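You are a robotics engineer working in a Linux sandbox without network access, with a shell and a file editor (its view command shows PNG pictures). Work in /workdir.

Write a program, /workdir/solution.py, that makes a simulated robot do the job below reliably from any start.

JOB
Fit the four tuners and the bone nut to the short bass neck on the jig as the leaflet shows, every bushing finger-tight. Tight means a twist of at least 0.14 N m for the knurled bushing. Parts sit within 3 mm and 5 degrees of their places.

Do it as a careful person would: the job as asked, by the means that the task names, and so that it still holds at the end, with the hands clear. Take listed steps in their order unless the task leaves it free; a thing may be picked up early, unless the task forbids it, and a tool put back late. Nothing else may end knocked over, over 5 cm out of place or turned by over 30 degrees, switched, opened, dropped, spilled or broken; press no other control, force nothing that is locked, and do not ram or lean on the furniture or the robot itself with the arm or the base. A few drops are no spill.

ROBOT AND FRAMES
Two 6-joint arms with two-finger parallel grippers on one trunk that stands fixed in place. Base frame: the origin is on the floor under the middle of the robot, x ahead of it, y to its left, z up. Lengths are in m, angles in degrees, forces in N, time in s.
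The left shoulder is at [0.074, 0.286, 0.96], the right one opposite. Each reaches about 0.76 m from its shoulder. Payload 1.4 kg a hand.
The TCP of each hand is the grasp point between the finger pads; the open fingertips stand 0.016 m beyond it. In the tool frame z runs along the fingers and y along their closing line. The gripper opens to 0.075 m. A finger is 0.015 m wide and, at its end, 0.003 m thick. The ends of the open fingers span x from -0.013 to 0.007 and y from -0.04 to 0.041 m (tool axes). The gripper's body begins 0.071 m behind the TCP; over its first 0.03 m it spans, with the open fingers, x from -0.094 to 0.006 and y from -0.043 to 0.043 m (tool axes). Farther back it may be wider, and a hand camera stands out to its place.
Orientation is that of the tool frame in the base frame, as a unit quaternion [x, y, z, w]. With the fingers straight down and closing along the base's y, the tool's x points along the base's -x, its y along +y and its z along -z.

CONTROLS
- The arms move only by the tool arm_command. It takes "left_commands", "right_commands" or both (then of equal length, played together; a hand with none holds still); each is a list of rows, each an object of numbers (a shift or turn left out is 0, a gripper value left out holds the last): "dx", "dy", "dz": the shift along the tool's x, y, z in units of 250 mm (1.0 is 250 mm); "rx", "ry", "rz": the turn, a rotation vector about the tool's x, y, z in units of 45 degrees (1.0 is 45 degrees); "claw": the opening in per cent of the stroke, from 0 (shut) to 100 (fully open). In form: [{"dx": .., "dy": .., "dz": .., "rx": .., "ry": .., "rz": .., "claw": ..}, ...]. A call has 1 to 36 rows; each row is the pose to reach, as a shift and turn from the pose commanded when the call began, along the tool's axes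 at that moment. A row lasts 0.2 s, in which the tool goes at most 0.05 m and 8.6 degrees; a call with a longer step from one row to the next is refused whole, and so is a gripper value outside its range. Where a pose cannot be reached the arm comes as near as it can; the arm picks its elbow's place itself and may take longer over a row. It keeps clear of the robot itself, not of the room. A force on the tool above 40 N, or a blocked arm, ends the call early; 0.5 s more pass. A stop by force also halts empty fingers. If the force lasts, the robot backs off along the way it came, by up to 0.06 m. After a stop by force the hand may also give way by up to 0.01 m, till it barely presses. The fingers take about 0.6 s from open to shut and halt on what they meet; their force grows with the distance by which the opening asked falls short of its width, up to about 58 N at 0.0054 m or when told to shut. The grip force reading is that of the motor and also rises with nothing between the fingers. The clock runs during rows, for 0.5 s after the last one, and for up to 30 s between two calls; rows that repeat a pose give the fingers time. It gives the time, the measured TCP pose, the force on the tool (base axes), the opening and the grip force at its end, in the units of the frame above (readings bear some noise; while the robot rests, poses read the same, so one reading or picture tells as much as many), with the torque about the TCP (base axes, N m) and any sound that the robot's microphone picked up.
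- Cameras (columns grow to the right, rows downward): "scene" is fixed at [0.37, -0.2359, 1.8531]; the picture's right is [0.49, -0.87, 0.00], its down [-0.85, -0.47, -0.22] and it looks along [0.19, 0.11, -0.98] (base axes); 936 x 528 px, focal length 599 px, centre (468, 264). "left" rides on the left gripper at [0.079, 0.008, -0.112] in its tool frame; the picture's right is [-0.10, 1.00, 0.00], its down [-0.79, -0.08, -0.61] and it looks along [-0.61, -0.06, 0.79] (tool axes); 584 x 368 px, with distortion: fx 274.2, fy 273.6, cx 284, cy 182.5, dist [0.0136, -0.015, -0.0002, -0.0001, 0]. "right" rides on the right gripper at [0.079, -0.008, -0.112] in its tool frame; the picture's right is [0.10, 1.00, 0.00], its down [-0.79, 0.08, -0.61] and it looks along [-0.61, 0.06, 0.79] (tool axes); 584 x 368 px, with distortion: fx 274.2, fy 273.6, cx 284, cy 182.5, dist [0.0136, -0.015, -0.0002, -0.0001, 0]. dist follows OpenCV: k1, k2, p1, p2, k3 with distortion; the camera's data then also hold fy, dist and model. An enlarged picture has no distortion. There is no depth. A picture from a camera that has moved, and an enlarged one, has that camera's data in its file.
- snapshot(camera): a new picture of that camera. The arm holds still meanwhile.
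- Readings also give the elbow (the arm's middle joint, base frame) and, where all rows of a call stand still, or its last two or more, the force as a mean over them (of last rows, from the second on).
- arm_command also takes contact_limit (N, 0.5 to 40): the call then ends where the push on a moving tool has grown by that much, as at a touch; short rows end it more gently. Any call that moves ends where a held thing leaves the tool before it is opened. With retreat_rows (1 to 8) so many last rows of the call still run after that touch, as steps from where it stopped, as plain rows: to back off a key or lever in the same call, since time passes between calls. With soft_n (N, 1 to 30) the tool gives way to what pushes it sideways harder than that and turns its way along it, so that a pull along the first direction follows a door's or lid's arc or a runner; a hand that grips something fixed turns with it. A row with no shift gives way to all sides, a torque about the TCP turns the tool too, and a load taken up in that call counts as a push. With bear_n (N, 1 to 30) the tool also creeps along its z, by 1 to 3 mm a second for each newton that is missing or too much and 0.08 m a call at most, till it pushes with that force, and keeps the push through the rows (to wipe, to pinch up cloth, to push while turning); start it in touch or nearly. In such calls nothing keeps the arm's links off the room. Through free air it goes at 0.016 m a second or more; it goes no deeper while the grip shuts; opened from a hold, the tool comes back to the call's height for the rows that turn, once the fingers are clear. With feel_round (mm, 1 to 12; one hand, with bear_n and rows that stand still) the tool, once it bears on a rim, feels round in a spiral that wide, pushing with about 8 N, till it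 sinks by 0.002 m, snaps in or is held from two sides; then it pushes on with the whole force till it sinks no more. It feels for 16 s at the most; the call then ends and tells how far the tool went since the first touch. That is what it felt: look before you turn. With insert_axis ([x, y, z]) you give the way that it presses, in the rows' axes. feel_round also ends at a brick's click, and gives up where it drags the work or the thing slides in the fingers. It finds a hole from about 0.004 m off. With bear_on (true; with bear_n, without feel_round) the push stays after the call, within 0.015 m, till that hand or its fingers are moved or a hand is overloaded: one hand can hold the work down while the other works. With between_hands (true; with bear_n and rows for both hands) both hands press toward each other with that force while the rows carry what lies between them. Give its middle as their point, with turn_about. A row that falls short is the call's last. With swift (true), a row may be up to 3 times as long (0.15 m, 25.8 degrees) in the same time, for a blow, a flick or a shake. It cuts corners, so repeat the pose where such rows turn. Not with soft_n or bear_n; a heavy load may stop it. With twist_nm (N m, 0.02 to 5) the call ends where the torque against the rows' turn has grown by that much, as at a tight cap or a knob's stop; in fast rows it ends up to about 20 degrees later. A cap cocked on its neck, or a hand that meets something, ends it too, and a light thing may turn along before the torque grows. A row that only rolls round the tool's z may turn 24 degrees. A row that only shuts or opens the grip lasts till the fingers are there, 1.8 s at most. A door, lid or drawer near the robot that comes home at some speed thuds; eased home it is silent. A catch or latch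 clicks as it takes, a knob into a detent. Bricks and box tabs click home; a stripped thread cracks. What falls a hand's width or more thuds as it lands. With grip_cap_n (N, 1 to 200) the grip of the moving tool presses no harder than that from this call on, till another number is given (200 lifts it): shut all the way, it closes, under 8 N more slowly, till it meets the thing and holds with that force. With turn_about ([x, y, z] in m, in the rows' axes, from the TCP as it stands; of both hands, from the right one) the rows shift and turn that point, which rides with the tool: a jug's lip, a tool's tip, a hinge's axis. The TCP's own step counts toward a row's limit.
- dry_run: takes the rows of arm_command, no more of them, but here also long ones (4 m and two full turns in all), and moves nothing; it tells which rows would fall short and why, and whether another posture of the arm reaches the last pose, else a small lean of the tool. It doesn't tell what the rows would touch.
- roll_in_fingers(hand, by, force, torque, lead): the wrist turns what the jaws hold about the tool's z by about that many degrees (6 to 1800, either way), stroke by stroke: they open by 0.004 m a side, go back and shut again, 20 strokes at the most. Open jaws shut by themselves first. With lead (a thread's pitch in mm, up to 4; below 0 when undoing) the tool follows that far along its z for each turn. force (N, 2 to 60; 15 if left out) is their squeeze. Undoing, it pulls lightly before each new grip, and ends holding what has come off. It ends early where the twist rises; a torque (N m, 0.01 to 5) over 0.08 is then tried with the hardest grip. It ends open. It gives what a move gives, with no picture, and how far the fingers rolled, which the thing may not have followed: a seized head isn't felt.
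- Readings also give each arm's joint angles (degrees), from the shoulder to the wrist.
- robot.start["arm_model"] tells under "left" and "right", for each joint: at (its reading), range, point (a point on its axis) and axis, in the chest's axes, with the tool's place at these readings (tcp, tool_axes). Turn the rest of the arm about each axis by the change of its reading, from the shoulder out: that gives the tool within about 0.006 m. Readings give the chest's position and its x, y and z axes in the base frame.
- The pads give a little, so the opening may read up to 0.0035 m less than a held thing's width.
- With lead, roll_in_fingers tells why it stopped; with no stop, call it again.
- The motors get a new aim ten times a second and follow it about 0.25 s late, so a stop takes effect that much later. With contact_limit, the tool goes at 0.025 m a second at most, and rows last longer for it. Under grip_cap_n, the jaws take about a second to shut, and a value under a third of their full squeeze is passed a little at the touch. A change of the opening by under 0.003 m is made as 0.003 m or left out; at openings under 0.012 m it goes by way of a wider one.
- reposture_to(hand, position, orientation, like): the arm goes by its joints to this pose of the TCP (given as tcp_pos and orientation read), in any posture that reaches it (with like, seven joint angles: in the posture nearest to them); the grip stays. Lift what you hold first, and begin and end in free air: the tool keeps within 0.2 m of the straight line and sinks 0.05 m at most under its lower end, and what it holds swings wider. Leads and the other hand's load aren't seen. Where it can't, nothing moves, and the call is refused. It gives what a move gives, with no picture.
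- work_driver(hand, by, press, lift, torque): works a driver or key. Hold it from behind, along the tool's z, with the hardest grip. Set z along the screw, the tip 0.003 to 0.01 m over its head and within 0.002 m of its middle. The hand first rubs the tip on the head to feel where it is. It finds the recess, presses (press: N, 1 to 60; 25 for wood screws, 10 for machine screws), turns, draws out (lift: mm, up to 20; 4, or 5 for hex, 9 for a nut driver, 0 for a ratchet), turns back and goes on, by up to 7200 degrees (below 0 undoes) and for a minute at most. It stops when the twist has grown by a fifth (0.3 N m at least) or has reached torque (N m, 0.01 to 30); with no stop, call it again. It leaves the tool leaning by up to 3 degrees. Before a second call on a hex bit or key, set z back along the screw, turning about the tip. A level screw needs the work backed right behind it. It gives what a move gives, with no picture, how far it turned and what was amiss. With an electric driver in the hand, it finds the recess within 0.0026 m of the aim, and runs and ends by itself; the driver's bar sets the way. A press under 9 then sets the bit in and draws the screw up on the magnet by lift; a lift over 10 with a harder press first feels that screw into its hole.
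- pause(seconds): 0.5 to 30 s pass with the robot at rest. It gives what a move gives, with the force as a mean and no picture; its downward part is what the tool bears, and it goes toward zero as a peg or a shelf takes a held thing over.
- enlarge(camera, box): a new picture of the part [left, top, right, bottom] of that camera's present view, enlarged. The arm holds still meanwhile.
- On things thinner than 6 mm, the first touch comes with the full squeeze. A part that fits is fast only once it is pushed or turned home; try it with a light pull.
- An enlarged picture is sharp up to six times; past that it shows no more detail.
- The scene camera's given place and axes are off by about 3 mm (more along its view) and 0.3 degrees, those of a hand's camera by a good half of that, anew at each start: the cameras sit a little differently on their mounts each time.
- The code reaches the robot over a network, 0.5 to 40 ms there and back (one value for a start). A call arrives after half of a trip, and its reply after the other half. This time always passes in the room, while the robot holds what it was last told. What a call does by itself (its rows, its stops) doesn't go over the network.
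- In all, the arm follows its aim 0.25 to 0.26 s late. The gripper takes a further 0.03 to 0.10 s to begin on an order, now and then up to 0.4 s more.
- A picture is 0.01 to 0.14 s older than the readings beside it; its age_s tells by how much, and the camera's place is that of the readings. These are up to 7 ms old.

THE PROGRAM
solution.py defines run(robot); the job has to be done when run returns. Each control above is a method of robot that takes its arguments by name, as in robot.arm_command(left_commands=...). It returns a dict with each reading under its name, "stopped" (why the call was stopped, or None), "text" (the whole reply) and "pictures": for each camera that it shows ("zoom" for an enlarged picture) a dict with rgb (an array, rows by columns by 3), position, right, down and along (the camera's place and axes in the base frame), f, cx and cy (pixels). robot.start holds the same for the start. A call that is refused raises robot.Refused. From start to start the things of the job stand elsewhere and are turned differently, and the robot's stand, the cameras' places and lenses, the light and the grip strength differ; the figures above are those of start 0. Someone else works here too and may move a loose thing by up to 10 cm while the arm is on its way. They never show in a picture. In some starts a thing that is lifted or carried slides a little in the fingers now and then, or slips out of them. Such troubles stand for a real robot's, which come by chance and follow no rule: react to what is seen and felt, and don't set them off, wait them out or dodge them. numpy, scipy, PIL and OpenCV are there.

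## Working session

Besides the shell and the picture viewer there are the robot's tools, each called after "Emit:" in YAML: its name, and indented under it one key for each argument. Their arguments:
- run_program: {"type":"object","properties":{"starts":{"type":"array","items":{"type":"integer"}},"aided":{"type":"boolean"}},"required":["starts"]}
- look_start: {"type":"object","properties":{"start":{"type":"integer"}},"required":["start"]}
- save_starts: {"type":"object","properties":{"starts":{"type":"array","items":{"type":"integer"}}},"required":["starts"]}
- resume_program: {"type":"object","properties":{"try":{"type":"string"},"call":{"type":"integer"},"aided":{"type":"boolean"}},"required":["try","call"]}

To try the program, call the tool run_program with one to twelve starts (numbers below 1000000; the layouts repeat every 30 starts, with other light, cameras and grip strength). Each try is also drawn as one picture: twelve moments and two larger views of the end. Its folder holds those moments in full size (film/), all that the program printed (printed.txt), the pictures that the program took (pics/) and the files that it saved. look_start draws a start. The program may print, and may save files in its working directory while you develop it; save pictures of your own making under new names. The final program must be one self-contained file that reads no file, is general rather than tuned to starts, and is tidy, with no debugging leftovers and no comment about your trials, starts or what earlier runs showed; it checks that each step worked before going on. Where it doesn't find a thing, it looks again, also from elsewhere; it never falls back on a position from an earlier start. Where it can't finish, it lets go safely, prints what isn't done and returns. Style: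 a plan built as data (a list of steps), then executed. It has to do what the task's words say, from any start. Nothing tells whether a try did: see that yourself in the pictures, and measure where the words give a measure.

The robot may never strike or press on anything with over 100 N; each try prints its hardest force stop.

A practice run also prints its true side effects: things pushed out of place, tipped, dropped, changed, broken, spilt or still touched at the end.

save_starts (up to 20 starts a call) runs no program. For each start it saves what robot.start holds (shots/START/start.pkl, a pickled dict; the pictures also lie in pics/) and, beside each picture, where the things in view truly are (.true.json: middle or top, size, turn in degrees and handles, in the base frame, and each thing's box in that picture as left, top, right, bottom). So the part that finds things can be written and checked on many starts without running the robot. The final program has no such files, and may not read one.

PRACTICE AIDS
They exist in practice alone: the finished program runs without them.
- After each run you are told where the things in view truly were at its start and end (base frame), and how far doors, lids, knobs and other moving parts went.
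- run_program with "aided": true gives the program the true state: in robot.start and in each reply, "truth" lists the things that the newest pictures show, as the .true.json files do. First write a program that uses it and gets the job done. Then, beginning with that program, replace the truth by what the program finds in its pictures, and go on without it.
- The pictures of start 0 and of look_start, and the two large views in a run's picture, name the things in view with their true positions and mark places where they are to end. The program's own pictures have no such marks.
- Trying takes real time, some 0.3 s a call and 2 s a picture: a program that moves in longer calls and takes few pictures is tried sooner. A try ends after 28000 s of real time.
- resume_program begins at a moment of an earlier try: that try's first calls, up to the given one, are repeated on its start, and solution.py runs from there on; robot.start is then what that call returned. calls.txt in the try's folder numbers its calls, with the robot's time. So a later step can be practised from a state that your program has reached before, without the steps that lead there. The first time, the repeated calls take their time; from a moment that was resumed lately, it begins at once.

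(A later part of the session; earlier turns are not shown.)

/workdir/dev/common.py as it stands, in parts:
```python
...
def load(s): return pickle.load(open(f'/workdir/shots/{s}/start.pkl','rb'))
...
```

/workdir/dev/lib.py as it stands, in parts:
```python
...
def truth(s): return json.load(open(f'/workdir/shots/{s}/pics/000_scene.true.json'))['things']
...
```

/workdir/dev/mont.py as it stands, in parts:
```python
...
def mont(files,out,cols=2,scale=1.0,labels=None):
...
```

```bash
cd /workdir && cat src/00_head.py src/10_shapes.py src/20_vision.py
```

```text
"""Fits four tuners, their washers and bushings, and the bone nut to a bass neck on its jig.

The parts are found by laying edge models over the pictures.  The same models tell where the
hands truly are, and a filter learns from this how the arms depart from their readings.
The jig stands too far off for an upright hand, so the hands work leaning forward.
"""
import itertools

import cv2
import numpy as np
from scipy.spatial import ConvexHull
from scipy.spatial.transform import Rotation

MM = 0.001
DEG = np.pi / 180
BENCH = 0.74


class Setback(Exception):
    """A step did not do what it should."""


# ---------------------------------------------------------------- poses (4 x 4 matrices)

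def shift(x=0.0, y=0.0, z=0.0):
    pose = np.eye(4)
    pose[:3, 3] = x, y, z
    return pose


def turn(axis, degrees):
    i, j = {"x": (1, 2), "y": (2, 0), "z": (0, 1)}[axis]
    pose = np.eye(4)
    pose[i, i] = pose[j, j] = np.cos(degrees * DEG)
    pose[j, i] = np.sin(degrees * DEG)
    pose[i, j] = -pose[j, i]
    return pose


def inverse(pose):
    out = np.eye(4)
    out[:3, :3] = pose[:3, :3].T
    out[:3, 3] = -pose[:3, :3].T @ pose[:3, 3]
    return out


def apply(pose, points):
    return np.asarray(points, float) @ pose[:3, :3].T + pose[:3, 3]


def motion(twist, pivot):
    """The move that turns by twist[3:] about the pivot and shifts by twist[:3]."""
    pose = np.eye(4)
    pose[:3, :3] = Rotation.from_rotvec(twist[3:]).as_matrix()
    pose[:3, 3] = twist[:3] + pivot - pose[:3, :3] @ pivot
    return pose


def gap(pose, other):
    """The shift and the rotation vector, in base axes, that lead from other to pose."""
    spin = Rotation.from_matrix(pose[:3, :3] @ other[:3, :3].T).as_rotvec()
    return np.r_[pose[:3, 3] - other[:3, 3], spin]


def heading(pose):
    return np.arctan2(pose[1, 0], pose[0, 0]) / DEG


def slant(pose):
    return np.arccos(np.clip(pose[2, 2], -1, 1)) / DEG


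def wrap(degrees, period=360):
    return (degrees + period / 2) % period - period / 2


def standing(x, y, yaw=0.0, height=0.0):
    return shift(x, y, BENCH + height) @ turn("z", yaw)


def spread(xy, z, tilt, yaw):
    """Standard deviations of a pose, from millimetres and degrees."""
    return np.array([xy * MM, xy * MM, z * MM, tilt * DEG, tilt * DEG, yaw * DEG]) + 1e-7


# ---------------------------------------------------------------- shapes (in mm)

WALL, WOOD, CHERRY, CORK = (150, 135, 105), (175, 143, 97), (170, 110, 60), (160, 110, 62)
MAPLE, ROSEWOOD, WALNUT = (232, 182, 88), (62, 50, 50), (95, 62, 48)
BLACK, SLATE, SHADOW = (28, 28, 28), (55, 58, 60), (55, 35, 18)
BONE, STEEL, BRASS, MIRROR = (240, 235, 212), (185, 178, 162), (215, 160, 35), None


class Solid:
    """A convex piece of a thing: its face planes, its edges in short lengths and its colour."""

    def __init__(self, corners, colour, traced=True):
        corners = np.asarray(corners, float) * MM
        hull = ConvexHull(corners)
        self.planes, face = np.unique(np.round(hull.equations, 7), axis=0, return_inverse=True)
        self.corners, self.colour, self.traced = corners[hull.vertices], colour, traced
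        ends, faces = [], []
        for i, simplex in enumerate(hull.simplices):
            for k, j in enumerate(hull.neighbors[i]):
                if i < j and face[i] != face[j]:
                    a, b = corners[np.delete(simplex, k)]
                    cuts = np.linspace(a, b, int(np.linalg.norm(b - a) / 0.02) + 2)
                    ends += zip(cuts, cuts[1:])
                    faces += [(face[i], face[j])] * (len(cuts) - 1)
        self.ends, self.faces = np.array(ends), np.array(faces).reshape(-1, 2)
        normals = self.planes[self.faces, :3]
        self.sharp = (normals[:, 0] * normals[:, 1]).sum(1) < 0.5


def prism(outline, low, high, colour, traced=True):
    return Solid([(x, y, z) for x, y in outline for z in (low, high)], colour, traced)


def box(xs, ys, zs, colour, traced=True):
    return Solid(list(itertools.product(xs, ys, zs)), colour, traced)


def lathe(profile, colour, x=0.0, y=0.0, sides=24, traced=True):
    """A round piece with an upright axis, from (diameter, height) pairs."""
    angles = np.arange(sides) * 2 * np.pi / sides
    return Solid([(x + d / 2 * np.cos(a), y + d / 2 * np.sin(a), z)
                  for d, z in profile for a in angles], colour, traced)


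def spot(diameter, z, colour, x=0.0, y=0.0, sides=24):
    return lathe([(diameter, z), (diameter, z + 0.06)], colour, x, y, sides)


PITCH = 45.0
BOARD, RIM, CASE, HEAD, HEEL_REST = 18.0, 25.0, 12.0, 14.0, 6.0
POST_TOP, SHOULDER = 52.0, 37.0
HEAD_BACK = CASE - HEEL_REST
HEAD_FACE, FRETBOARD = HEAD_BACK + HEAD, 29.0
NECK_AXIS, NUT_FACE, SLOT, NECK_END = -13.0, -183.4, -180.4, -556.0
WASHER_LEVEL, WASHER_THICK, BUSHING_HIGH, NUT_HIGH = 15.0, 2.0, 9.0, 11.0


def half_width(y):
    return 19.0 + 9.25 * (y - NUT_FACE) / (NECK_END - NUT_FACE)


def jig_shape():
    """The origin is on the bench under the first pocket; the pockets follow along -y."""
    solids = [box((-51.5, 63.0), (39.3, -569.0), (0, BOARD), CHERRY),
              box((-46.5, 23.5), (-491.0, -550.0), (BOARD, BOARD + HEEL_REST), CORK)]
    for x, y in itertools.product((-40.0, 51.5), (28.0, -561.0)):
        solids.append(lathe([(8, BOARD), (5, BOARD + 1.5)], STEEL, x, y, 12))
    for y in -PITCH * np.arange(4):
        high = (BOARD, RIM)
        solids.append(box((-19.6, -16.0), (y - 17.3, y + 17.3), high, SLATE))
        for side in (-1, 1):
            solids.append(box((-19.6, 19.6), (y + side * 13.8, y + side * 17.3), high, SLATE))
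            solids.append(box((16.0, 19.6), (y + side * 5.6, y + side * 17.3), high, SLATE))
    return solids


def neck_shape():
    """The origin is under the first hole, level with the back of the heel."""
    def strip(start, end):
        return [(NECK_AXIS + side * half_width(y), y) for y in (start, end) for side in (-1, 1)]

    head = [(17.3, 25.5), (-16.1, 27.0), (-45.9, -11.1), (-52.5, -127.9), (-31.5, -172.2),
            (6.5, -172.2), (17.8, -149.8)]
    back = [(NECK_AXIS + half_width(y) * np.cos(a), y, 24 - 22 * np.sin(a))
            for y in (-172.5, -470.0) for a in np.linspace(0, np.pi, 9)]
    solids = [prism(head, HEAD_BACK, HEAD_FACE, MAPLE),
              prism(strip(NUT_FACE, NECK_END), 24, FRETBOARD, ROSEWOOD),
              prism(strip(-173.0, -177.3), 24, FRETBOARD, ROSEWOOD),
              Solid(back, MAPLE, traced=False),
              prism(strip(-470.0, NECK_END), 0, 24, MAPLE, traced=False)]
    solids += [spot(13.2, HEAD_FACE, SHADOW, 0, -PITCH * i) for i in range(4)]
    frets = NUT_FACE - 560.0 * (1 - 0.5 ** (np.arange(19) / 12))
    solids += [prism(strip(y + 0.8, y - 0.8), FRETBOARD, FRETBOARD + 0.4, BONE) for y in frets[1:]]
    return solids


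def tuner_shape():
    """The origin is under the post; the key points along x."""
    key = [(30, -6.5), (30, 6.5), (44, 14.5), (55.5, 8.3), (55.5, -8.3), (44, -14.5)]
    case = [(sx * (14.7 - a), sy * (13 - b)) for sx in (-1, 1) for sy in (-1, 1)
            for a, b in ((0, 1.5), (1.5, 0))]
    return [prism(case, 0, CASE, STEEL), prism(key, 4.5, 7.5, STEEL),
            box((14.7, 30), (-2.2, 2.2), (4.5, 7.5), STEEL, traced=False),
            lathe([(12, CASE), (12, SHOULDER - 1.5), (9, SHOULDER)], MIRROR),
            lathe([(9, SHOULDER), (9, POST_TOP - 2), (6.5, POST_TOP)], MIRROR)]


def rest_shape():
    """The origin is on the bench under the first washer; the others follow along -y."""
    return [box((-22, 22), (25, -225), (0, 7), WALNUT),
            box((-2.5, 2.5), (20, -164), (7, WASHER_LEVEL), WALNUT, traced=False)]


def ring_shape(outer, inner, high, colour, hollow):
    return [lathe([(outer, 0), (outer, high)], colour, sides=32), spot(inner, high, hollow)]


SHAPES = {
    "jig": jig_shape(),
    "neck": neck_shape(),
    "tuner": tuner_shape(),
    "rest": rest_shape(),
    "washer": ring_shape(24, 13.4, WASHER_THICK, BLACK, WALNUT),
    "bushing": ring_shape(21, 13, BUSHING_HIGH, BRASS, (90, 62, 20)),
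    "nut": [box((-19, 19), (-2.5, 2.5), (0, NUT_HIGH), BONE)],
    "bench": [box((-500, 700), (-1500, 1500), (-30, 0), WOOD, traced=False)],
}


class Thing:
    """A shape at a pose."""

    def __init__(self, kind, pose, solids=None):
        self.kind, self.pose, self.solids = kind, pose, solids or SHAPES[kind]

    @property
    def place(self):
        return self.pose[:3, 3]


# ---------------------------------------------------------------- laying shapes over pictures

class View:
    """A picture with its camera; the pose's axes are the picture's right, down and along."""

    def __init__(self, picture):
        self.rgb = np.asarray(picture["rgb"], np.float32)
        self.size = np.array(self.rgb.shape[1::-1])
        self.focal = np.array([picture["f"], picture.get("fy", picture["f"])], float)
        self.centre = np.array([picture["cx"], picture["cy"]], float)
        self.bend = np.asarray(picture.get("dist", (0, 0)), float)[:2]
        self.pose = np.eye(4)
        axes = np.stack([picture["right"], picture["down"], picture["along"]], 1)
        self.pose[:3, :3] = Rotation.from_matrix(axes).as_matrix()
        self.pose[:3, 3] = picture["position"]
        self.blurred = {}

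    def swell(self, flat):
        r2 = np.minimum((flat ** 2).sum(-1, keepdims=True), 2.0)
        return 1 + r2 * (self.bend[0] + r2 * self.bend[1])

    def depth(self, points):
        return (points - self.pose[:3, 3]) @ self.pose[:3, 2]

    def project(self, points):
        local = (np.asarray(points, float) - self.pose[:3, 3]) @ self.pose[:3, :3]
        flat = local[..., :2] / np.maximum(local[..., 2:], 1e-3)
        return flat * self.swell(flat) * self.focal + self.centre

    def rays(self, pixels):
        flat = (np.asarray(pixels, float) - self.centre) / self.focal
        flat = flat / self.swell(flat / self.swell(flat))
        return flat @ self.pose[:3, :2].T + self.pose[:3, 2]

    def shows(self, pixels, border=0):
        return ((pixels > border) & (pixels < self.size - border)).all(-1)

    def colours(self, pixels, blur):
        if blur not in self.blurred:
            self.blurred[blur] = cv2.GaussianBlur(self.rgb, (0, 0), blur)
        return cv2.remap(self.blurred[blur], (pixels - 0.5).astype(np.float32), None,
                         cv2.INTER_LINEAR, borderMode=cv2.BORDER_REPLICATE)


def cast(view, things, pixels):
    """What each pixel should show: its depth, the solid's number and its colour (nan: a mirror)."""
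    rays = view.rays(pixels)
    depth, owner = np.full(len(rays), 9.0), np.full(len(rays), -1)
    colour = np.tile(np.array(WALL, float), (len(rays), 1))
    number = -1
    for thing in things:
        eye, local = apply(inverse(thing.pose), view.pose[:3, 3]), rays @ thing.pose[:3, :3]
        for solid in thing.solids:
            number += 1
            corners = apply(thing.pose, solid.corners)
            ahead = view.depth(corners) > 0.01
            if not ahead.any():
                continue
            near = np.arange(len(rays))
            if ahead.all():
                outline = view.project(corners)
                near = near[((pixels > outline.min(0) - 2) & (pixels < outline.max(0) + 2)).all(1)]
            if not len(near):
                continue
            slope = local[near] @ solid.planes[:, :3].T + 1e-12
            meets = -(solid.planes[:, :3] @ eye + solid.planes[:, 3]) / slope
            entries = np.where(slope < 0, meets, -9.0)
            face, entry = entries.argmax(1), entries.max(1)
            hit = (entry < np.where(slope > 0, meets, 9.0).min(1)) & (entry > 0) & (entry < depth[near])
            upward = solid.planes[face[hit], :3] @ thing.pose[2, :3]
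            near = near[hit]
            depth[near], owner[near] = entry[hit], number
            shade = (0.65 + 0.35 * upward)[:, None]
            colour[near] = shade * solid.colour if solid.colour else np.nan
    return depth, owner, colour


class Edges:
    """Points on the visible edges of some things, with the change of colour expected at each."""

    def __init__(self, view, things, others, spacing=4.0):
        ends, owners, number = [np.zeros((0, 2, 3))], [np.zeros((0, 2), int)], -1
        for k, thing in enumerate(things):
            eye = apply(inverse(thing.pose), view.pose[:3, 3])
            for solid in thing.solids:
                number += 1
                if solid.traced:
                    front = (solid.planes[:, :3] @ eye + solid.planes[:, 3] > 0)[solid.faces].sum(1)
                    seen = (front == 1) | ((front == 2) & solid.sharp)
                    ends.append(apply(thing.pose, solid.ends[seen]))
                    owners.append(np.tile([number, k], (seen.sum(), 1)))
        ends, owners = np.concatenate(ends), np.concatenate(owners)
        pixels = view.project(ends)
        keep = (view.depth(ends) > 0.02).all(1) & view.shows(pixels.mean(1), -0.3 * view.size[0])
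        ends, owners, run = ends[keep], owners[keep], pixels[keep, 1] - pixels[keep, 0]
        lengths = np.linalg.norm(run, axis=1) + 1e-9
        marks = np.arange(spacing / 2, lengths.sum(), max(spacing, lengths.sum() / 2500))
        piece = np.searchsorted(lengths.cumsum(), marks)
        share = (lengths.cumsum()[piece] - marks) / lengths[piece]
        points = ends[piece, 1] + share[:, None] * (ends[piece, 0] - ends[piece, 1])
        normals = (run[piece] / lengths[piece, None])[:, ::-1] * [1, -1]
        pixels = view.project(points)
        sides = np.concatenate([pixels + 1.2 * normals, pixels - 1.2 * normals])
        depth, owner, colour = (np.array(np.split(a, 2)) for a in cast(view, things + others, sides))
        own, mirror = owner == owners[piece, 0], np.isnan(colour[..., 0]).any(0)
        hidden = (~own & (depth < view.depth(points) - 0.004 - 3 * view.depth(points) ** 2
                          / view.focal[0] / np.abs(view.pose[2, 3] - points[:, 2]).clip(0.02))).any(0)
        contrast = np.nan_to_num(colour[0] - colour[1])
        strength = np.linalg.norm(contrast, axis=1)
        keep = (view.shows(pixels, 4) & own.any(0) & ~hidden
                & np.where(mirror, ~np.isnan(colour[..., 0]).all(0), strength > 25))
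        self.view, self.points, self.normals = view, points[keep], normals[keep]
        self.contrast = (contrast / (strength[:, None] + 1e-9))[keep]
        self.mirror, self.thing = mirror[keep], owners[piece, 1][keep]

    def response(self, change):
        """How well changes of colour (edges by trials by 3) match what is expected, 0 to 1."""
        signed = np.einsum("ijk,ik->ij", change, self.contrast)
        value = np.where(self.mirror[:, None], 0.7 * np.linalg.norm(change, axis=2), signed)
        return value.clip(0) / (np.abs(value) + 12)

    def scores(self, moves, blur):
        """The mean match of the edges after each of the moves."""
        scores = []
        for some in np.array_split(moves, len(moves) // 400 + 1):
            points = np.einsum("kab,ib->ika", some[:, :3, :3], self.points) + some[:, :3, 3]
            pixels, step = self.view.project(points), blur * self.normals[:, None]
            change = self.view.colours(pixels + step, blur) - self.view.colours(pixels - step, blur)
            scores.append((self.response(0.5 * change) * self.view.shows(pixels)).mean(0))
        return np.concatenate(scores)

    def offsets(self, move, reach):
        """How far along its normal each edge is found, and how clearly."""
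        steps = np.arange(-reach - 2, reach + 2.01, 0.5)
        pixels = self.view.project(apply(move, self.points))[:, None] + steps[:, None] * self.normals[:, None]
        along = 1.5 * self.normals[:, None, ::-1] * [1, -1]
        profile = sum(self.view.colours(pixels + k * along, 0.7) for k in (-1, 0, 1)) / 3
        match, steps = self.response((profile[:, 3:] - profile[:, :-3]) / 1.5), steps[:-3] + 0.75
        left, middle, right = match[:, :-2], match[:, 1:-1], match[:, 2:]
        peaks = np.where((middle >= left) & (middle > right), middle, 0)
        best = (peaks * np.exp(-0.5 * (steps[1:-1] / reach) ** 2)).argmax(1)
        a, b, c = (m[np.arange(len(best)), best] for m in (left, middle, right))
        found = steps[1:-1][best] + 0.25 * ((a - c) / np.minimum(a - 2 * b + c, -1e-6)).clip(-2, 2)
        return found, (2.5 * peaks[np.arange(len(best)), best] - 0.25).clip(0, 1)

    def jacobian(self, move, pivot):
        points = apply(move, self.points)
        here = self.view.project(points)
        slope = np.stack([((self.view.project(points + 1e-5 * axis) - here) * self.normals).sum(1)
                          for axis in np.eye(3)], 1) / 1e-5
        return np.hstack([slope, np.cross(points - pivot, slope)])


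class Fit:
    """The move that lays some things over pictures of them, and how well it does.

    sigma holds the move to what is likely; information is what the pictures tell about it,
    and quality the share of the expected edges that is seen.
    """

    def __init__(self, views, things, others, pivot, sigma, reaches=(6, 3, 1.5), start=None):
        self.move = np.eye(4) if start is None else start
        self.information, self.quality, self.count = np.zeros((6, 6)), 0.0, 0
        self.shares = np.zeros((2, len(things)))
        prior = np.diag(np.asarray(sigma) ** -2.0) if np.ndim(sigma) == 1 else np.linalg.inv(sigma)
        for reach in reaches:
            moved = [Thing(t.kind, self.move @ t.pose, t.solids) for t in things]
            sets = [e for e in (Edges(view, moved, others) for view in views) if len(e.points)]
            if not sets:
                return
            base = inverse(self.move)
            for _ in range(3):
                since, centre = self.move @ base, apply(self.move, pivot)
                found, clear = map(np.concatenate, zip(*(e.offsets(since, reach) for e in sets)))
                jacobian = np.concatenate([e.jacobian(since, centre) for e in sets])
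                so_far, step = gap(self.move @ shift(*pivot), shift(*pivot)), np.zeros(6)
                for width in (reach, 0.6 * reach, 0.4 * reach + 0.2):
                    weight = clear / (1 + ((found - jacobian @ step) / width) ** 2) ** 2
                    self.information = jacobian.T @ (jacobian * weight[:, None]) / (2 + reach) ** 2
                    pull = jacobian.T @ (weight * found) / (2 + reach) ** 2
                    step = np.linalg.solve(self.information + prior, pull - prior @ so_far)
                self.move = motion(step, centre) @ self.move
        seen = clear * np.exp(-0.5 * ((found - jacobian @ step) / 1.2) ** 2)
        owner = np.concatenate([e.thing for e in sets])
        self.shares = np.array([np.bincount(owner, w, len(things)) for w in (seen, None)])
        self.quality, self.count = seen.mean(), len(seen)


def best_fit(views, things, others, pivot, sigma, moves, blur=2.0, tries=3):
    """Tries the moves on the first view and refines the best few that differ."""
    edges = Edges(views[0], things, others)
    if len(edges.points) < 10:
        return Fit(views, things, others, pivot, sigma)
    edges = Edges(views[0], things, others, 4.0 * max(1, len(edges.points) / 250))
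    scores, fits = edges.scores(moves, blur), []
    probes = edges.points[::len(edges.points) // 6 + 1]
    places = views[0].project(np.einsum("kab,ib->kia", moves[:, :3, :3], probes) + moves[:, None, :3, 3])
    for _ in range(tries):
        best = scores.argmax()
        if fits and scores[best] < 0.75 * top:
            break
        top = top if fits else scores[best]
        fits.append(Fit(views, things, others, pivot, sigma, (2 * blur, 3, 1.5), moves[best]))
        scores[np.linalg.norm(places - places[best], axis=2).mean(1) < 3 * blur] = -1
    return max(fits, key=lambda fit: fit.quality * min(1, fit.count / max(f.count for f in fits) / 0.7))


def grid(pivot, axes, spans, steps):
    """Moves along and about the given axes: spans and steps hold three shifts and three turns."""
    ranges = [np.arange(-round(span / step), round(span / step) + 1) * step if span else [0.0]
              for span, step in zip(spans, steps)]
    twists = np.stack(np.meshgrid(*ranges), -1).reshape(-1, 6)
    moves = np.tile(np.eye(4), (len(twists), 1, 1))
    moves[:, :3, :3] = Rotation.from_rotvec(twists[:, 3:] @ axes.T).as_matrix()
    moves[:, :3, 3] = twists[:, :3] @ axes.T + pivot - moves[:, :3, :3] @ pivot
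    return moves
```

```bash
cd /workdir && for f in dev/lib.py dev/kin.py dev/hdr.py dev/base.py dev/t1.py dev/mock.py dev/common.py dev/mont.py; do echo "### $f"; cat $f; done; sed -n '/^def run/,$p' solution.py
```

```text
### dev/lib.py
import glob,pickle,json,time,sys
for _f in sorted(glob.glob('/workdir/src/*.py')): exec(compile(open(_f).read(),_f,'exec'))
from PIL import Image
from mont import mont
np.set_printoptions(linewidth=200,suppress=True,precision=2)
def truth(s): return json.load(open(f'/workdir/shots/{s}/pics/000_scene.true.json'))['things']
def overlay(view,things,others=(),k=1,crop=None,flip=False,spacing=4):
    im=view.rgb.clip(0,255).astype(np.uint8)
    im=cv2.resize(im,None,fx=k,fy=k,interpolation=cv2.INTER_CUBIC)
    e=Edges(view,list(things),list(others),spacing)
    if len(e.points):
        f,c=e.offsets(np.eye(4),2)
        for p,ff,cc in zip(view.project(e.points),f,c):
            col=(0,255,0) if cc>0.3 and abs(ff)<1 else (255,0,0) if cc>0.3 else (0,80,255)
            x,y=int(p[0]*k),int(p[1]*k); im[max(y-(k>1),0):y+1,max(x-(k>1),0):x+1]=col
    if crop is not None: im=im[crop[1]*k:crop[3]*k,crop[0]*k:crop[2]*k]
    return np.ascontiguousarray(im[::-1,::-1] if flip else im)
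def flat(view,z,x0,x1,y0,y1,res):
    X,Y=np.meshgrid(np.arange(x1,x0,-res),np.arange(y1,y0,-res),indexing='ij')
    return view.colours(view.project(np.stack([X,Y,np.full_like(X,z)],-1)),0.3).astype(np.uint8)
def from_truth(T):
    out=[]
    for t in T:
        c=t['centre'];n=t['name'];y=t['yaw']
        if n=='short bass neck': out.append(Thing('neck',standing(c[0],c[1],y+90)@shift(0.0175,0.2645)))
        if n=='bass tuner': out.append(Thing('tuner',standing(c[0],c[1],y+90)@shift(-0.0205)))
        if n=='washer': out.append(Thing('washer',standing(c[0],c[1],0,0.015)))
        if n=='knurled bushing': out.append(Thing('bushing',standing(c[0],c[1])))
        if n=='bone nut': out.append(Thing('nut',standing(c[0],c[1],y+90)))
    w=[t for t in out if t.kind=='washer']
    out.append(Thing('rest',standing(*w[0].place[:2],np.degrees(np.arctan2(*(w[0].place-w[-1].place)[[1,0]]))-90)))
    return out
BENCHT=Thing('bench',standing(0.6,0))
### dev/kin.py
import numpy as np
L1,L2,OFF,L3,L4,TX=0.264,0.2522,np.radians(13.76),0.0739,0.1664,0.044
LIM=np.array([[-148,173],[-88,118],[2,175],[-88,88],[2,178],[-118,118]],float)
SG={'left':-1,'right':1}
def Rz(a): c,s=np.cos(a),np.sin(a); return np.array([[c,-s,0],[s,c,0],[0,0,1.]])
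def Ry(a): c,s=np.cos(a),np.sin(a); return np.array([[c,0,s],[0,1,0],[-s,0,c]])
def Rx(a): c,s=np.cos(a),np.sin(a); return np.array([[1,0,0],[0,c,-s],[0,s,c]])
def base(h): return np.array([0.06,-0.3*SG[h],0.96])
def fk(h,q):
    q=np.radians(q);s=SG[h]
    R=Rz(s*q[0]);p=base(h)+R@[0.02,0,0]
    R=R@Ry(q[1]);p=p+R@[0,0,L1]
    R=R@Ry(q[2]);p=p+R@Ry(-OFF)@[0,0,L2]
    R=R@Ry(q[3]);p=p+R@[0,0,L3]
    R=R@Rx(s*(q[4]-np.pi/2))@Rz(s*q[5])
    return p+R@[TX,0,L4],R
def ik(h,P,R):
    s=SG[h]
    w=P-R@[TX,0,L4]-base(h)
    a=np.arctan2(w[1],w[0]);M=Rz(-a)@R;z=M[:,2]
    q6=np.arcsin(np.clip(-z[1],-1,1));pit=np.arctan2(z[0],z[2])%(2*np.pi)
    N=Rx(-q6)@Ry(-pit)@M;q7=np.arctan2(N[1,0],N[0,0])
    r=np.hypot(w[0],w[1])-0.02-L3*np.sin(pit);zz=w[2]-L3*np.cos(pit)
    d=np.hypot(r,zz)
    c=(d*d-L1*L1-L2*L2)/(2*L1*L2)
    e=np.arccos(np.clip(c,-1,1))
    q2=np.arctan2(r,zz)-np.arctan2(L2*np.sin(e),L1+L2*np.cos(e));q4=e+OFF
    return np.degrees([s*a,q2,q4,pit-q2-q4,s*q6+np.pi/2,s*q7]),L1+L2-d
def ok(h,P,R,m=0.003,am=3):
    q,sl=ik(h,P,R)
    return sl>m and (q>LIM[:,0]+am).all() and (q<LIM[:,1]-am).all()
def ori(yaw,lean,roll=0):
    return Rz(np.radians(yaw))@Rx(np.radians(roll))@Ry(np.radians(180-lean))
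### dev/hdr.py
import time, pickle
import numpy as np, cv2
from PIL import Image
from scipy.spatial.transform import Rotation as Rot
### dev/base.py
LOG=[];QL=[]
def pose(r,h): return np.array(r[h+'_tcp_pos']),Rot.from_quat(r[h+'_orientation']).as_matrix()
def joints(r,h): return np.array(r[h+'_joint angles'])[[0,1,3,4,5,6]]
def proj(p,X):
    d=np.asarray(X,float)-p['position']
    z=d@p['along']
    return np.stack([p['cx']+p['f']*(d@p['right'])/z,p['cy']+p['f']*(d@p['down'])/z],-1)
class B:
    def __init__(s,robot):
        s.robot=robot;s.r=robot.start;s.cmd={h:pose(s.r,h) for h in SG};s.n=0;s.tag=''
    def call(s,name,**k):
        r=getattr(s.robot,name)(**k)
        if 'time_s' in r:
            s.r=r
        if r.get('stopped'): print('stopped',r['stopped'])
        return r
    def rep(s,h):
        QL.append((s.tag,h,ik(h,*s.cmd[h])[0],{k:v for k,v in s.r.items() if k not in('pictures',)}))
    def goq(s,h,q,**k): return s.go(h,*fk(h,q),**k)
    def go(s,h,P,R,claw=None,hold=0,nmin=1,**k):
        P=np.array(P,float);assert ok(h,P,R,0.0,0),(P,ik(h,P,R))
        P0,R0=s.cmd[h];qa=ik(h,P0,R0)[0];qb=ik(h,P,R)[0]
        for n in range(nmin,37):
            ps=[fk(h,qa+(qb-qa)*i/n) for i in range(n+1)]
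            if all(np.linalg.norm(a[0]-b[0])<0.04 and Rot.from_matrix(a[1].T@b[1]).magnitude()<0.13 for a,b in zip(ps,ps[1:])): break
        rows=[]
        for p,r in ps[1:]+[ps[-1]]*hold:
            d=R0.T@(p-P0)/0.25;w=np.degrees(Rot.from_matrix(R0.T@r).as_rotvec())/45
            row=dict(zip(['dx','dy','dz','rx','ry','rz'],map(float,[*d,*w])))
            if claw is not None: row['claw']=claw
            rows.append(row)
        r=s.call('arm_command',**{h+'_commands':rows},**k);s.cmd[h]=(P,R);s.rep(h);return r
    def pic(s,cam,name,box=None):
        r=s.call('snapshot',camera=cam) if box is None else s.call('enlarge',camera=cam,box=box)
        p=r['pictures'][cam if box is None else 'zoom']
        p={k:p[k] for k in p}
        LOG.append((name,cam,p,{k:v for k,v in s.r.items() if k not in('pictures',)}))

        return p
    def zoom(s,name,X,k=6):
        p=s.robot.start['pictures']['scene'];u,v=proj(p,X);w,h=468/k,264/k
        u=np.clip(u,w,936-w);v=np.clip(v,h,528-h)
        return s.pic('scene',name,[int(u-w),int(v-h),int(u-w)+int(2*w),int(v-h)+int(2*h)])
    def save(s): pickle.dump((LOG,QL),open('log.pkl','wb'))
### dev/t1.py
from lib import *
ims=[]
for s,j0 in ((9,(0.715,0.262)),(14,(0.664,0.367)),(3,(0.613,0.41))):
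    LOG,QL=pickle.load(open(f'../runs/007_start{s}/log.pkl','rb'))
    W=from_truth(truth(s))+[Thing('jig',standing(*j0))]
    tiles=[View(p) for n,c,p,r in LOG if n=='tile']
    for t in W:
        nm={'tuner':'bass tuner','bushing':'knurled bushing','nut':'bone nut','rest':'washer'}.get(t.kind,t.kind)
        V=[View(p) for n,c,p,r in LOG if n==nm]
        v=min(tiles,key=lambda v:np.abs((v.project(apply(t.pose,[0,-0.06*(t.kind in('jig','neck','rest')),0]))-v.size/2)/v.size).max())
        others=[o for o in W if o is not t]+[BENCHT]
        t0=time.time()
        f=best_fit([v],[t],others,t.place,spread(10,0,0,5),grid(t.place,np.eye(3),[.014,.014,0,0,0,2*DEG],[.001,.001,0,0,0,DEG]))
        p0=t.pose;t.pose=f.move@t.pose
        if t.kind not in('jig','neck','rest'): V=[min(V,key=lambda v:np.linalg.norm(v.project(t.place)-v.size/2))]
        g=Fit(V,[t],others,t.place,spread(3,0,0,3));t.pose=g.move@t.pose
        print(s,t.kind,gap(t.pose,p0)[[0,1,5]]/[MM,MM,DEG],'q %.2f %d %.2f %d'%(f.quality,f.count,g.quality,g.count),'%.1fs'%(time.time()-t0))
    pickle.dump([(t.kind,t.pose) for t in W],open(f'/tmp/world{s}.pkl','wb'))
    if s in(9,14):
        for nm,i in (('jig',0),('jig',2),('neck',0),('neck',4)):
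            v=[View(p) for n,c,p,r in LOG if n==nm][i];ims.append(overlay(v,W,[BENCHT],spacing=2))
mont(ims[:4],'/tmp/m1.png',2);mont(ims[4:],'/tmp/m2.png',2)
### dev/mock.py
import sys,pickle,runpy,os,numpy as np
class Robot:
    Refused=RuntimeError
    def __init__(s,n): s.start=pickle.load(open(f'/workdir/shots/{n}/start.pkl','rb'));s.start['truth']=__import__('json').load(open(f'/workdir/shots/{n}/pics/000_scene.true.json'))['things']
    def __getattr__(s,n):
        def f(**k):
            r=dict(s.start);r['pictures']=dict(r['pictures'],zoom=r['pictures']['scene']);return r
        return f
os.makedirs('/tmp/mock',exist_ok=True);os.chdir('/tmp/mock')
runpy.run_path('/workdir/solution.py')['run'](Robot(int(sys.argv[1])))
print('mock ok')
### dev/common.py
import pickle, numpy as np, cv2, json
from scipy.spatial.transform import Rotation as Rot
def load(s): return pickle.load(open(f'/workdir/shots/{s}/start.pkl','rb'))
def truth(s): return json.load(open(f'/workdir/shots/{s}/pics/000_scene.true.json'))['things']
def proj(p,X):
    d=np.asarray(X,float)-p['position']
    z=d@p['along']
    return np.stack([p['cx']+p['f']*(d@p['right'])/z,p['cy']+p['f']*(d@p['down'])/z],-1)
def back(p,uv,z):
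    uv=np.asarray(uv,float)
    d=np.array(p['along'])+((uv[...,0:1]-p['cx'])/p['f'])*np.array(p['right'])+((uv[...,1:2]-p['cy'])/p['f'])*np.array(p['down'])
    return p['position']+d*((z-p['position'][2])/d[...,2:3])
def ortho(p,z,x0,x1,y0,y1,res):
    xs=np.arange(x1,x0,-res);ys=np.arange(y1,y0,-res)
    X,Y=np.meshgrid(xs,ys,indexing='ij')
    uv=proj(p,np.stack([X,Y,np.full_like(X,z)],-1)).astype(np.float32)
    return cv2.remap(p['rgb'],uv[...,0]-0.5,uv[...,1]-0.5,cv2.INTER_CUBIC)
### dev/mont.py
import sys
from PIL import Image, ImageDraw
def mont(files,out,cols=2,scale=1.0,labels=None):
    ims=[Image.open(f).convert('RGB') if isinstance(f,str) else Image.fromarray(f) for f in files]
    ims=[i.resize((int(i.width*scale),int(i.height*scale)),Image.LANCZOS) for i in ims]
    w=max(i.width for i in ims);h=max(i.height for i in ims)
    rows=(len(ims)+cols-1)//cols
    M=Image.new('RGB',(w*cols,h*rows))
    for k,i in enumerate(ims):
        M.paste(i,((k%cols)*w,(k//cols)*h))
        lab=labels[k] if labels else (files[k][-40:] if isinstance(files[k],str) else str(k))
        ImageDraw.Draw(M).text(((k%cols)*w+3,(k//cols)*h+3),lab,fill=(0,255,255))
    M.save(out)
if __name__=='__main__':
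    mont(sys.argv[4:],sys.argv[1],int(sys.argv[2]),float(sys.argv[3]))
def run(robot):
    b=B(robot);rng=np.random.default_rng(1)
    T=robot.start['truth']
    nk=[t for t in T if t['name']=='short bass neck'][0]['centre']
    for h in SG: park(b,h)
    b.pic('scene','s')
    for y in (0.5,0.27,0.04,-0.19,-0.42):
        for x in (0.43,0.63): b.zoom('tile',[x,y,0.75],2.6)
    for dy in (0.22,0.1,-0.02,-0.14,-0.25):
        b.zoom('neck',[nk[0],nk[1]+dy,0.76])
    for dy in (0.25,0.17,-0.25):
        b.zoom('jig',[nk[0]+0.12,nk[1]+dy,0.76])
    for t in T:
        if t['name'] in('bass tuner','knurled bushing','bone nut','washer'): b.zoom(t['name'],t['centre'])
    for h in SG:
        b.tag='cal'
        b.go(h,[0.35,-0.3*SG[h],0.98],ori(0,20))
        for c in (0,40,100):
            b.go(h,*b.cmd[h],claw=c,hold=5);b.pic(h,'fing%d'%c);b.pic(h,'fingz%d'%c,[187,110,381,232])
        n=0
        while n<(16 if h=='left' else 8):
            P=np.array([rng.uniform(0.40,0.72),rng.uniform(-0.05,0.45) if h=='left' else rng.uniform(-0.3,0.1),rng.uniform(0.86,0.93)])
            R=ori(rng.uniform(-65,40)*-SG[h],rng.uniform(5,52),rng.normal()*10)
            if not ok(h,P,R,0.004,8): continue
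            c=P+R@[0.079,0,-0.112]
            if c[2]<0.87: continue
            hit=c+R@[-0.35,0,0.94]*(c[2]-0.75)/max(0.05,-(R@[-0.35,0,0.94])[2])
            if not(nk[0]-0.03<hit[0]<nk[0]+0.3 and nk[1]-0.25<hit[1]<nk[1]+0.3): continue
            n+=1
            Pm=(b.cmd[h][0]+P)/2
            qm=(ik(h,*b.cmd[h])[0]+ik(h,P,R)[0])/2;qm[1]-=8
            b.goq(h,qm);b.go(h,P,R,hold=4);b.pic(h,'cal')
            if n%2==0:
                q=ik(h,P,R)[0];s=rng.choice([-1,1],6);s[1]=-1
                if not ok(h,*fk(h,q+4*s),0.001,1) or not ok(h,*fk(h,q-4*s),0.001,1): continue
                for sg in (1,-1):
                    d=sg*s*np.array([2,3,3,4,3,3.])
                    b.goq(h,q+d,hold=1);b.goq(h,q-sg*s*np.array([.25,1,.5,1,.6,.5]),hold=4,nmin=2);b.pic(h,'calb')
        b.goq(h,ik(h,*b.cmd[h])[0]+[0,-20,0,0,0,0]);park(b,h)
    b.save()
```

View /workdir/start0/pics/000_scene.png

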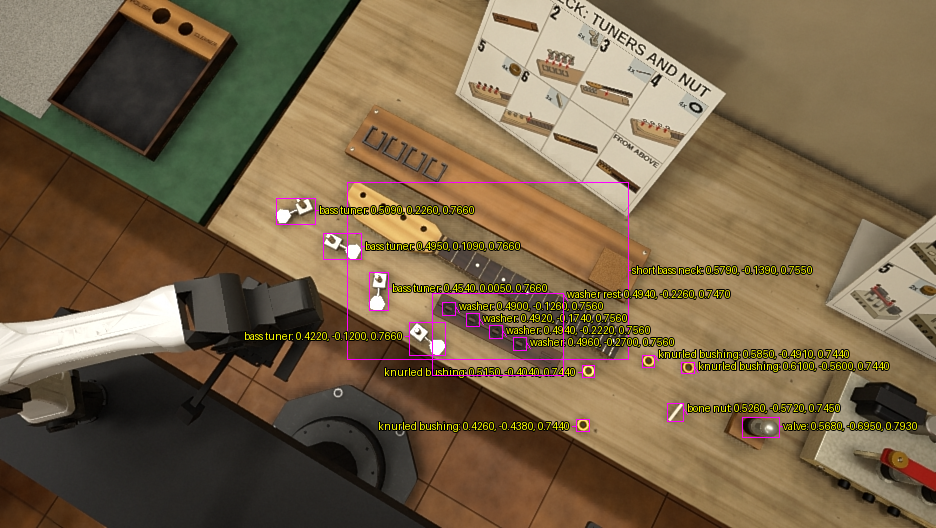

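View /tmp/m1.png

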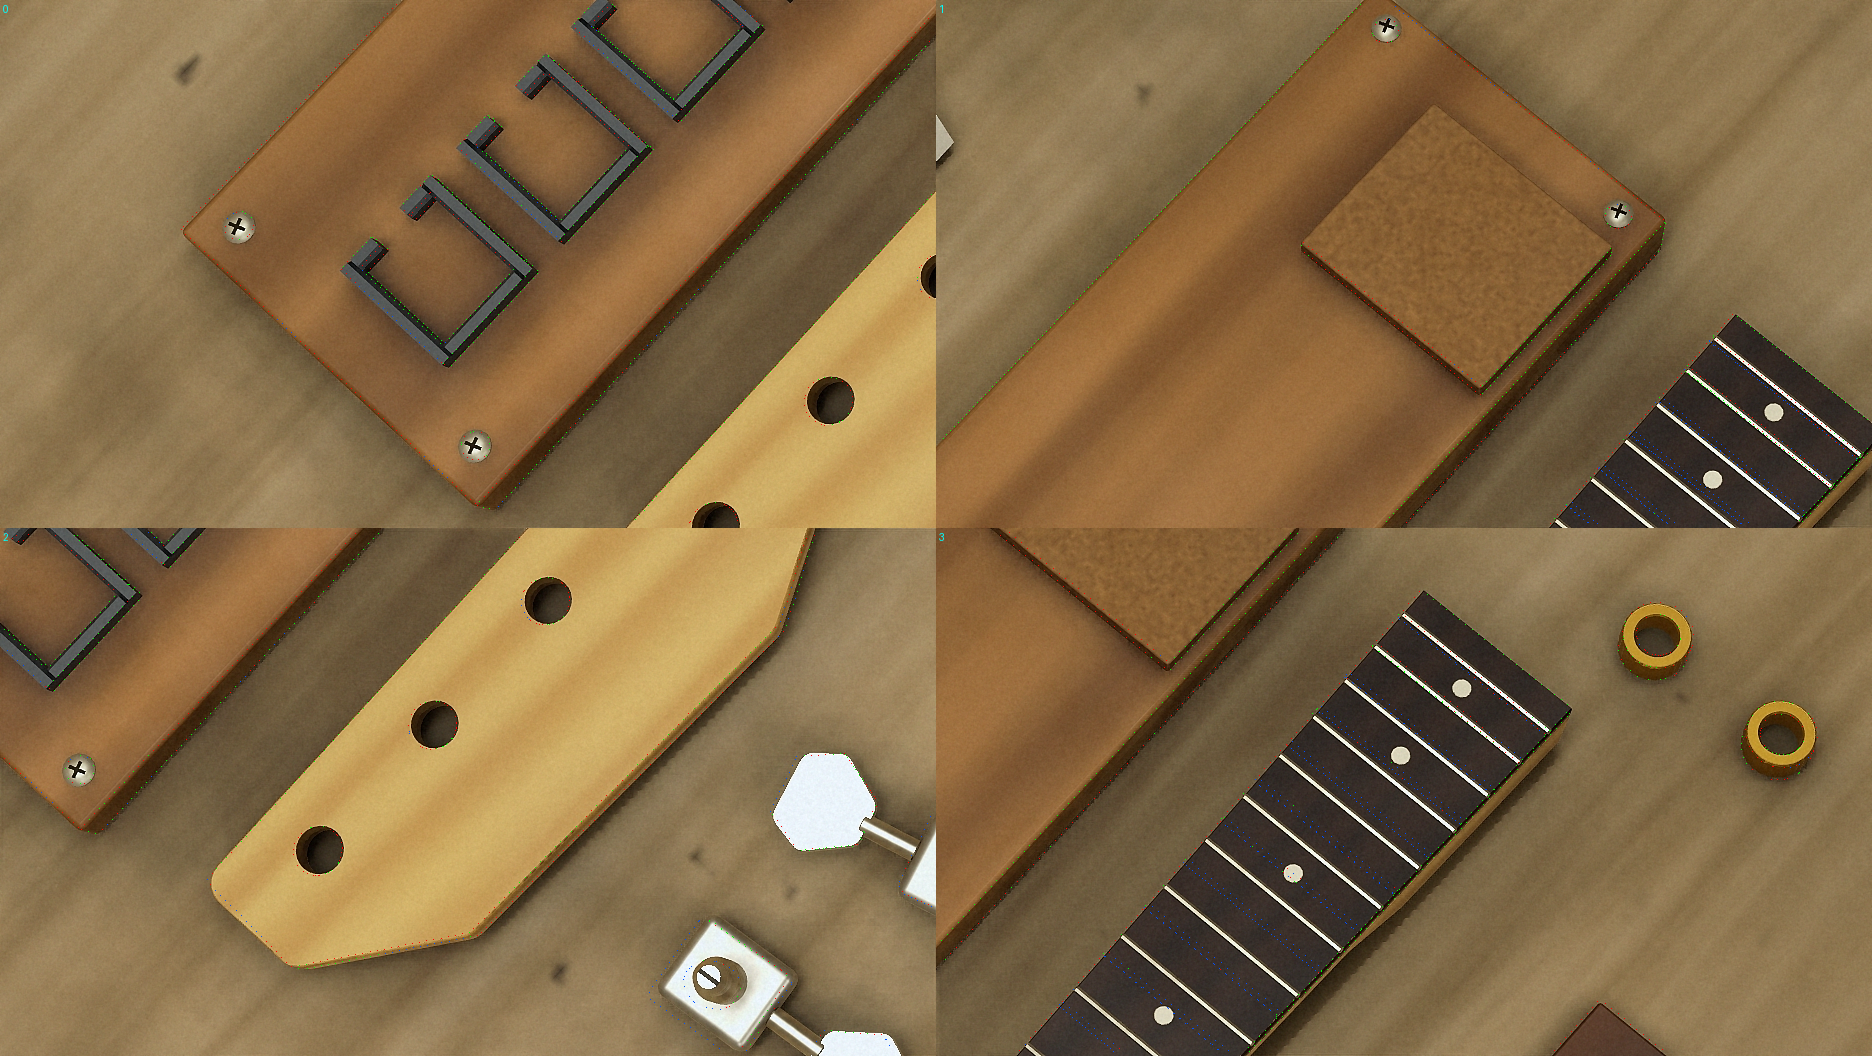

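```bash
cd /workdir/dev && python -c "
from lib import *
seen=set()
for t in truth(9):
    if t['name'] not in seen: seen.add(t['name']); print({k:v for k,v in t.items() if k not in('box',)})
"; ls ../runs/006_start14/pics | head -50; python -c "
import pickle
for r in ('004_start9','005_start14','006_start14','003_start0'):
    try:
        LOG,QL=pickle.load(open(f'/workdir/runs/{r}/log.pkl','rb')); print(r,[(n,c) for n,c,p,x in LOG])
    except Exception as e: print(r,e)
"
```

```text
{'name': 'short bass neck', 'centre': [0.588, 0.002, 0.755], 'size': [0.583, 0.07, 0.029], 'yaw': -90.0, 'tilt': 0, 'foot_top_z': [0.74, 0.769]}
{'name': 'bone nut', 'centre': [0.524, -0.106, 0.745], 'size': [0.005, 0.038, 0.011], 'yaw': -13.0, 'tilt': 0, 'foot_top_z': [0.74, 0.751]}
{'name': 'bass tuner', 'centre': [0.48, 0.217, 0.766], 'size': [0.029, 0.07, 0.052], 'yaw': 96.0, 'tilt': 0, 'foot_top_z': [0.74, 0.792]}
{'name': 'washer', 'centre': [0.483, -0.01, 0.756], 'size': [0.024, 0.024, 0.002], 'yaw': -90.0, 'tilt': 0, 'foot_top_z': [0.755, 0.757]}
{'name': 'knurled bushing', 'centre': [0.538, -0.474, 0.744], 'size': [0.021, 0.021, 0.009], 'yaw': 174.0, 'tilt': 0, 'foot_top_z': [0.74, 0.749]}
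{'name': 'washer rest', 'centre': [0.483, -0.11, 0.747], 'size': [0.25, 0.044, 0.015], 'yaw': -90.0, 'tilt': 0, 'foot_top_z': [0.74, 0.755]}
{'name': 'valve', 'centre': [0.568, -0.595, 0.793], 'size': [0.032, 0.032, 0.091], 'yaw': -90.0, 'tilt': 0, 'foot_top_z': [0.748, 0.838]}
000_left.json
000_left.png
000_right.json
000_right.png
000_scene.json
000_scene.png
003_scene.json
003_scene.png
004_zoom.json
004_zoom.png
005_zoom.json
005_zoom.png
006_zoom.json
006_zoom.png
007_zoom.json
007_zoom.png
008_zoom.json
008_zoom.png
009_zoom.json
009_zoom.png
010_zoom.json
010_zoom.png
011_zoom.json
011_zoom.png
012_zoom.json
012_zoom.png
013_zoom.json
013_zoom.png
018_left.json
018_left.png
019_zoom.json
019_zoom.png
024_left.json
024_left.png
025_zoom.json
025_zoom.png
026_zoom.json
026_zoom.png
030_left.json
030_left.png
031_zoom.json
031_zoom.png
032_zoom.json
032_zoom.png
033_zoom.json
033_zoom.png
038_right.json
038_right.png
039_zoom.json
039_zoom.png
004_start9 too many values to unpack (expected 2)
005_start14 [Errno 2] No such file or directory: '/workdir/runs/005_start14/log.pkl'
006_start14 [('s', 'scene'), ('z_pock', 'scene'), ('z_cork', 'scene'), ('z_head', 'scene'), ('z_nut', 'scene'), ('z_heel', 'scene'), ('z_tun', 'scene'), ('z_tun2', 'scene'), ('z_rest', 'scene'), ('z_rest2', 'scene'), ('z_bush', 'scene'), ('a0', 'left'), ('a0z', 'left'), ('a1', 'left'), ('a1z', 'left'), ('a1y', 'left'), ('a2', 'left'), ('a2z', 'left'), ('a2y', 'left'), ('a2x', 'left'), ('b0', 'right'), ('b0z', 'right'), ('b1', 'right'), ('b1z', 'right'), ('c0', 'left'), ('c0z', 'left'), ('b2', 'right'), ('b3', 'right')]
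003_start0 [Errno 2] No such file or directory: '/workdir/runs/003_start0/log.pkl'
```

```bash
cd /workdir/dev && cat > t2.py <<'E'
from lib import *
LOG,QL=pickle.load(open('../runs/006_start14/log.pkl','rb'))
D={n:p for n,c,p,r in LOG}
ims=[np.ascontiguousarray(D[n]['rgb'][::-1,::-1]) for n in('a0z','a1z','a1y','a2z','a2y','a2x')]
mont(ims,'/tmp/m1.png',3,1.0)
E
python t2.py
```

```text
(no output)
```

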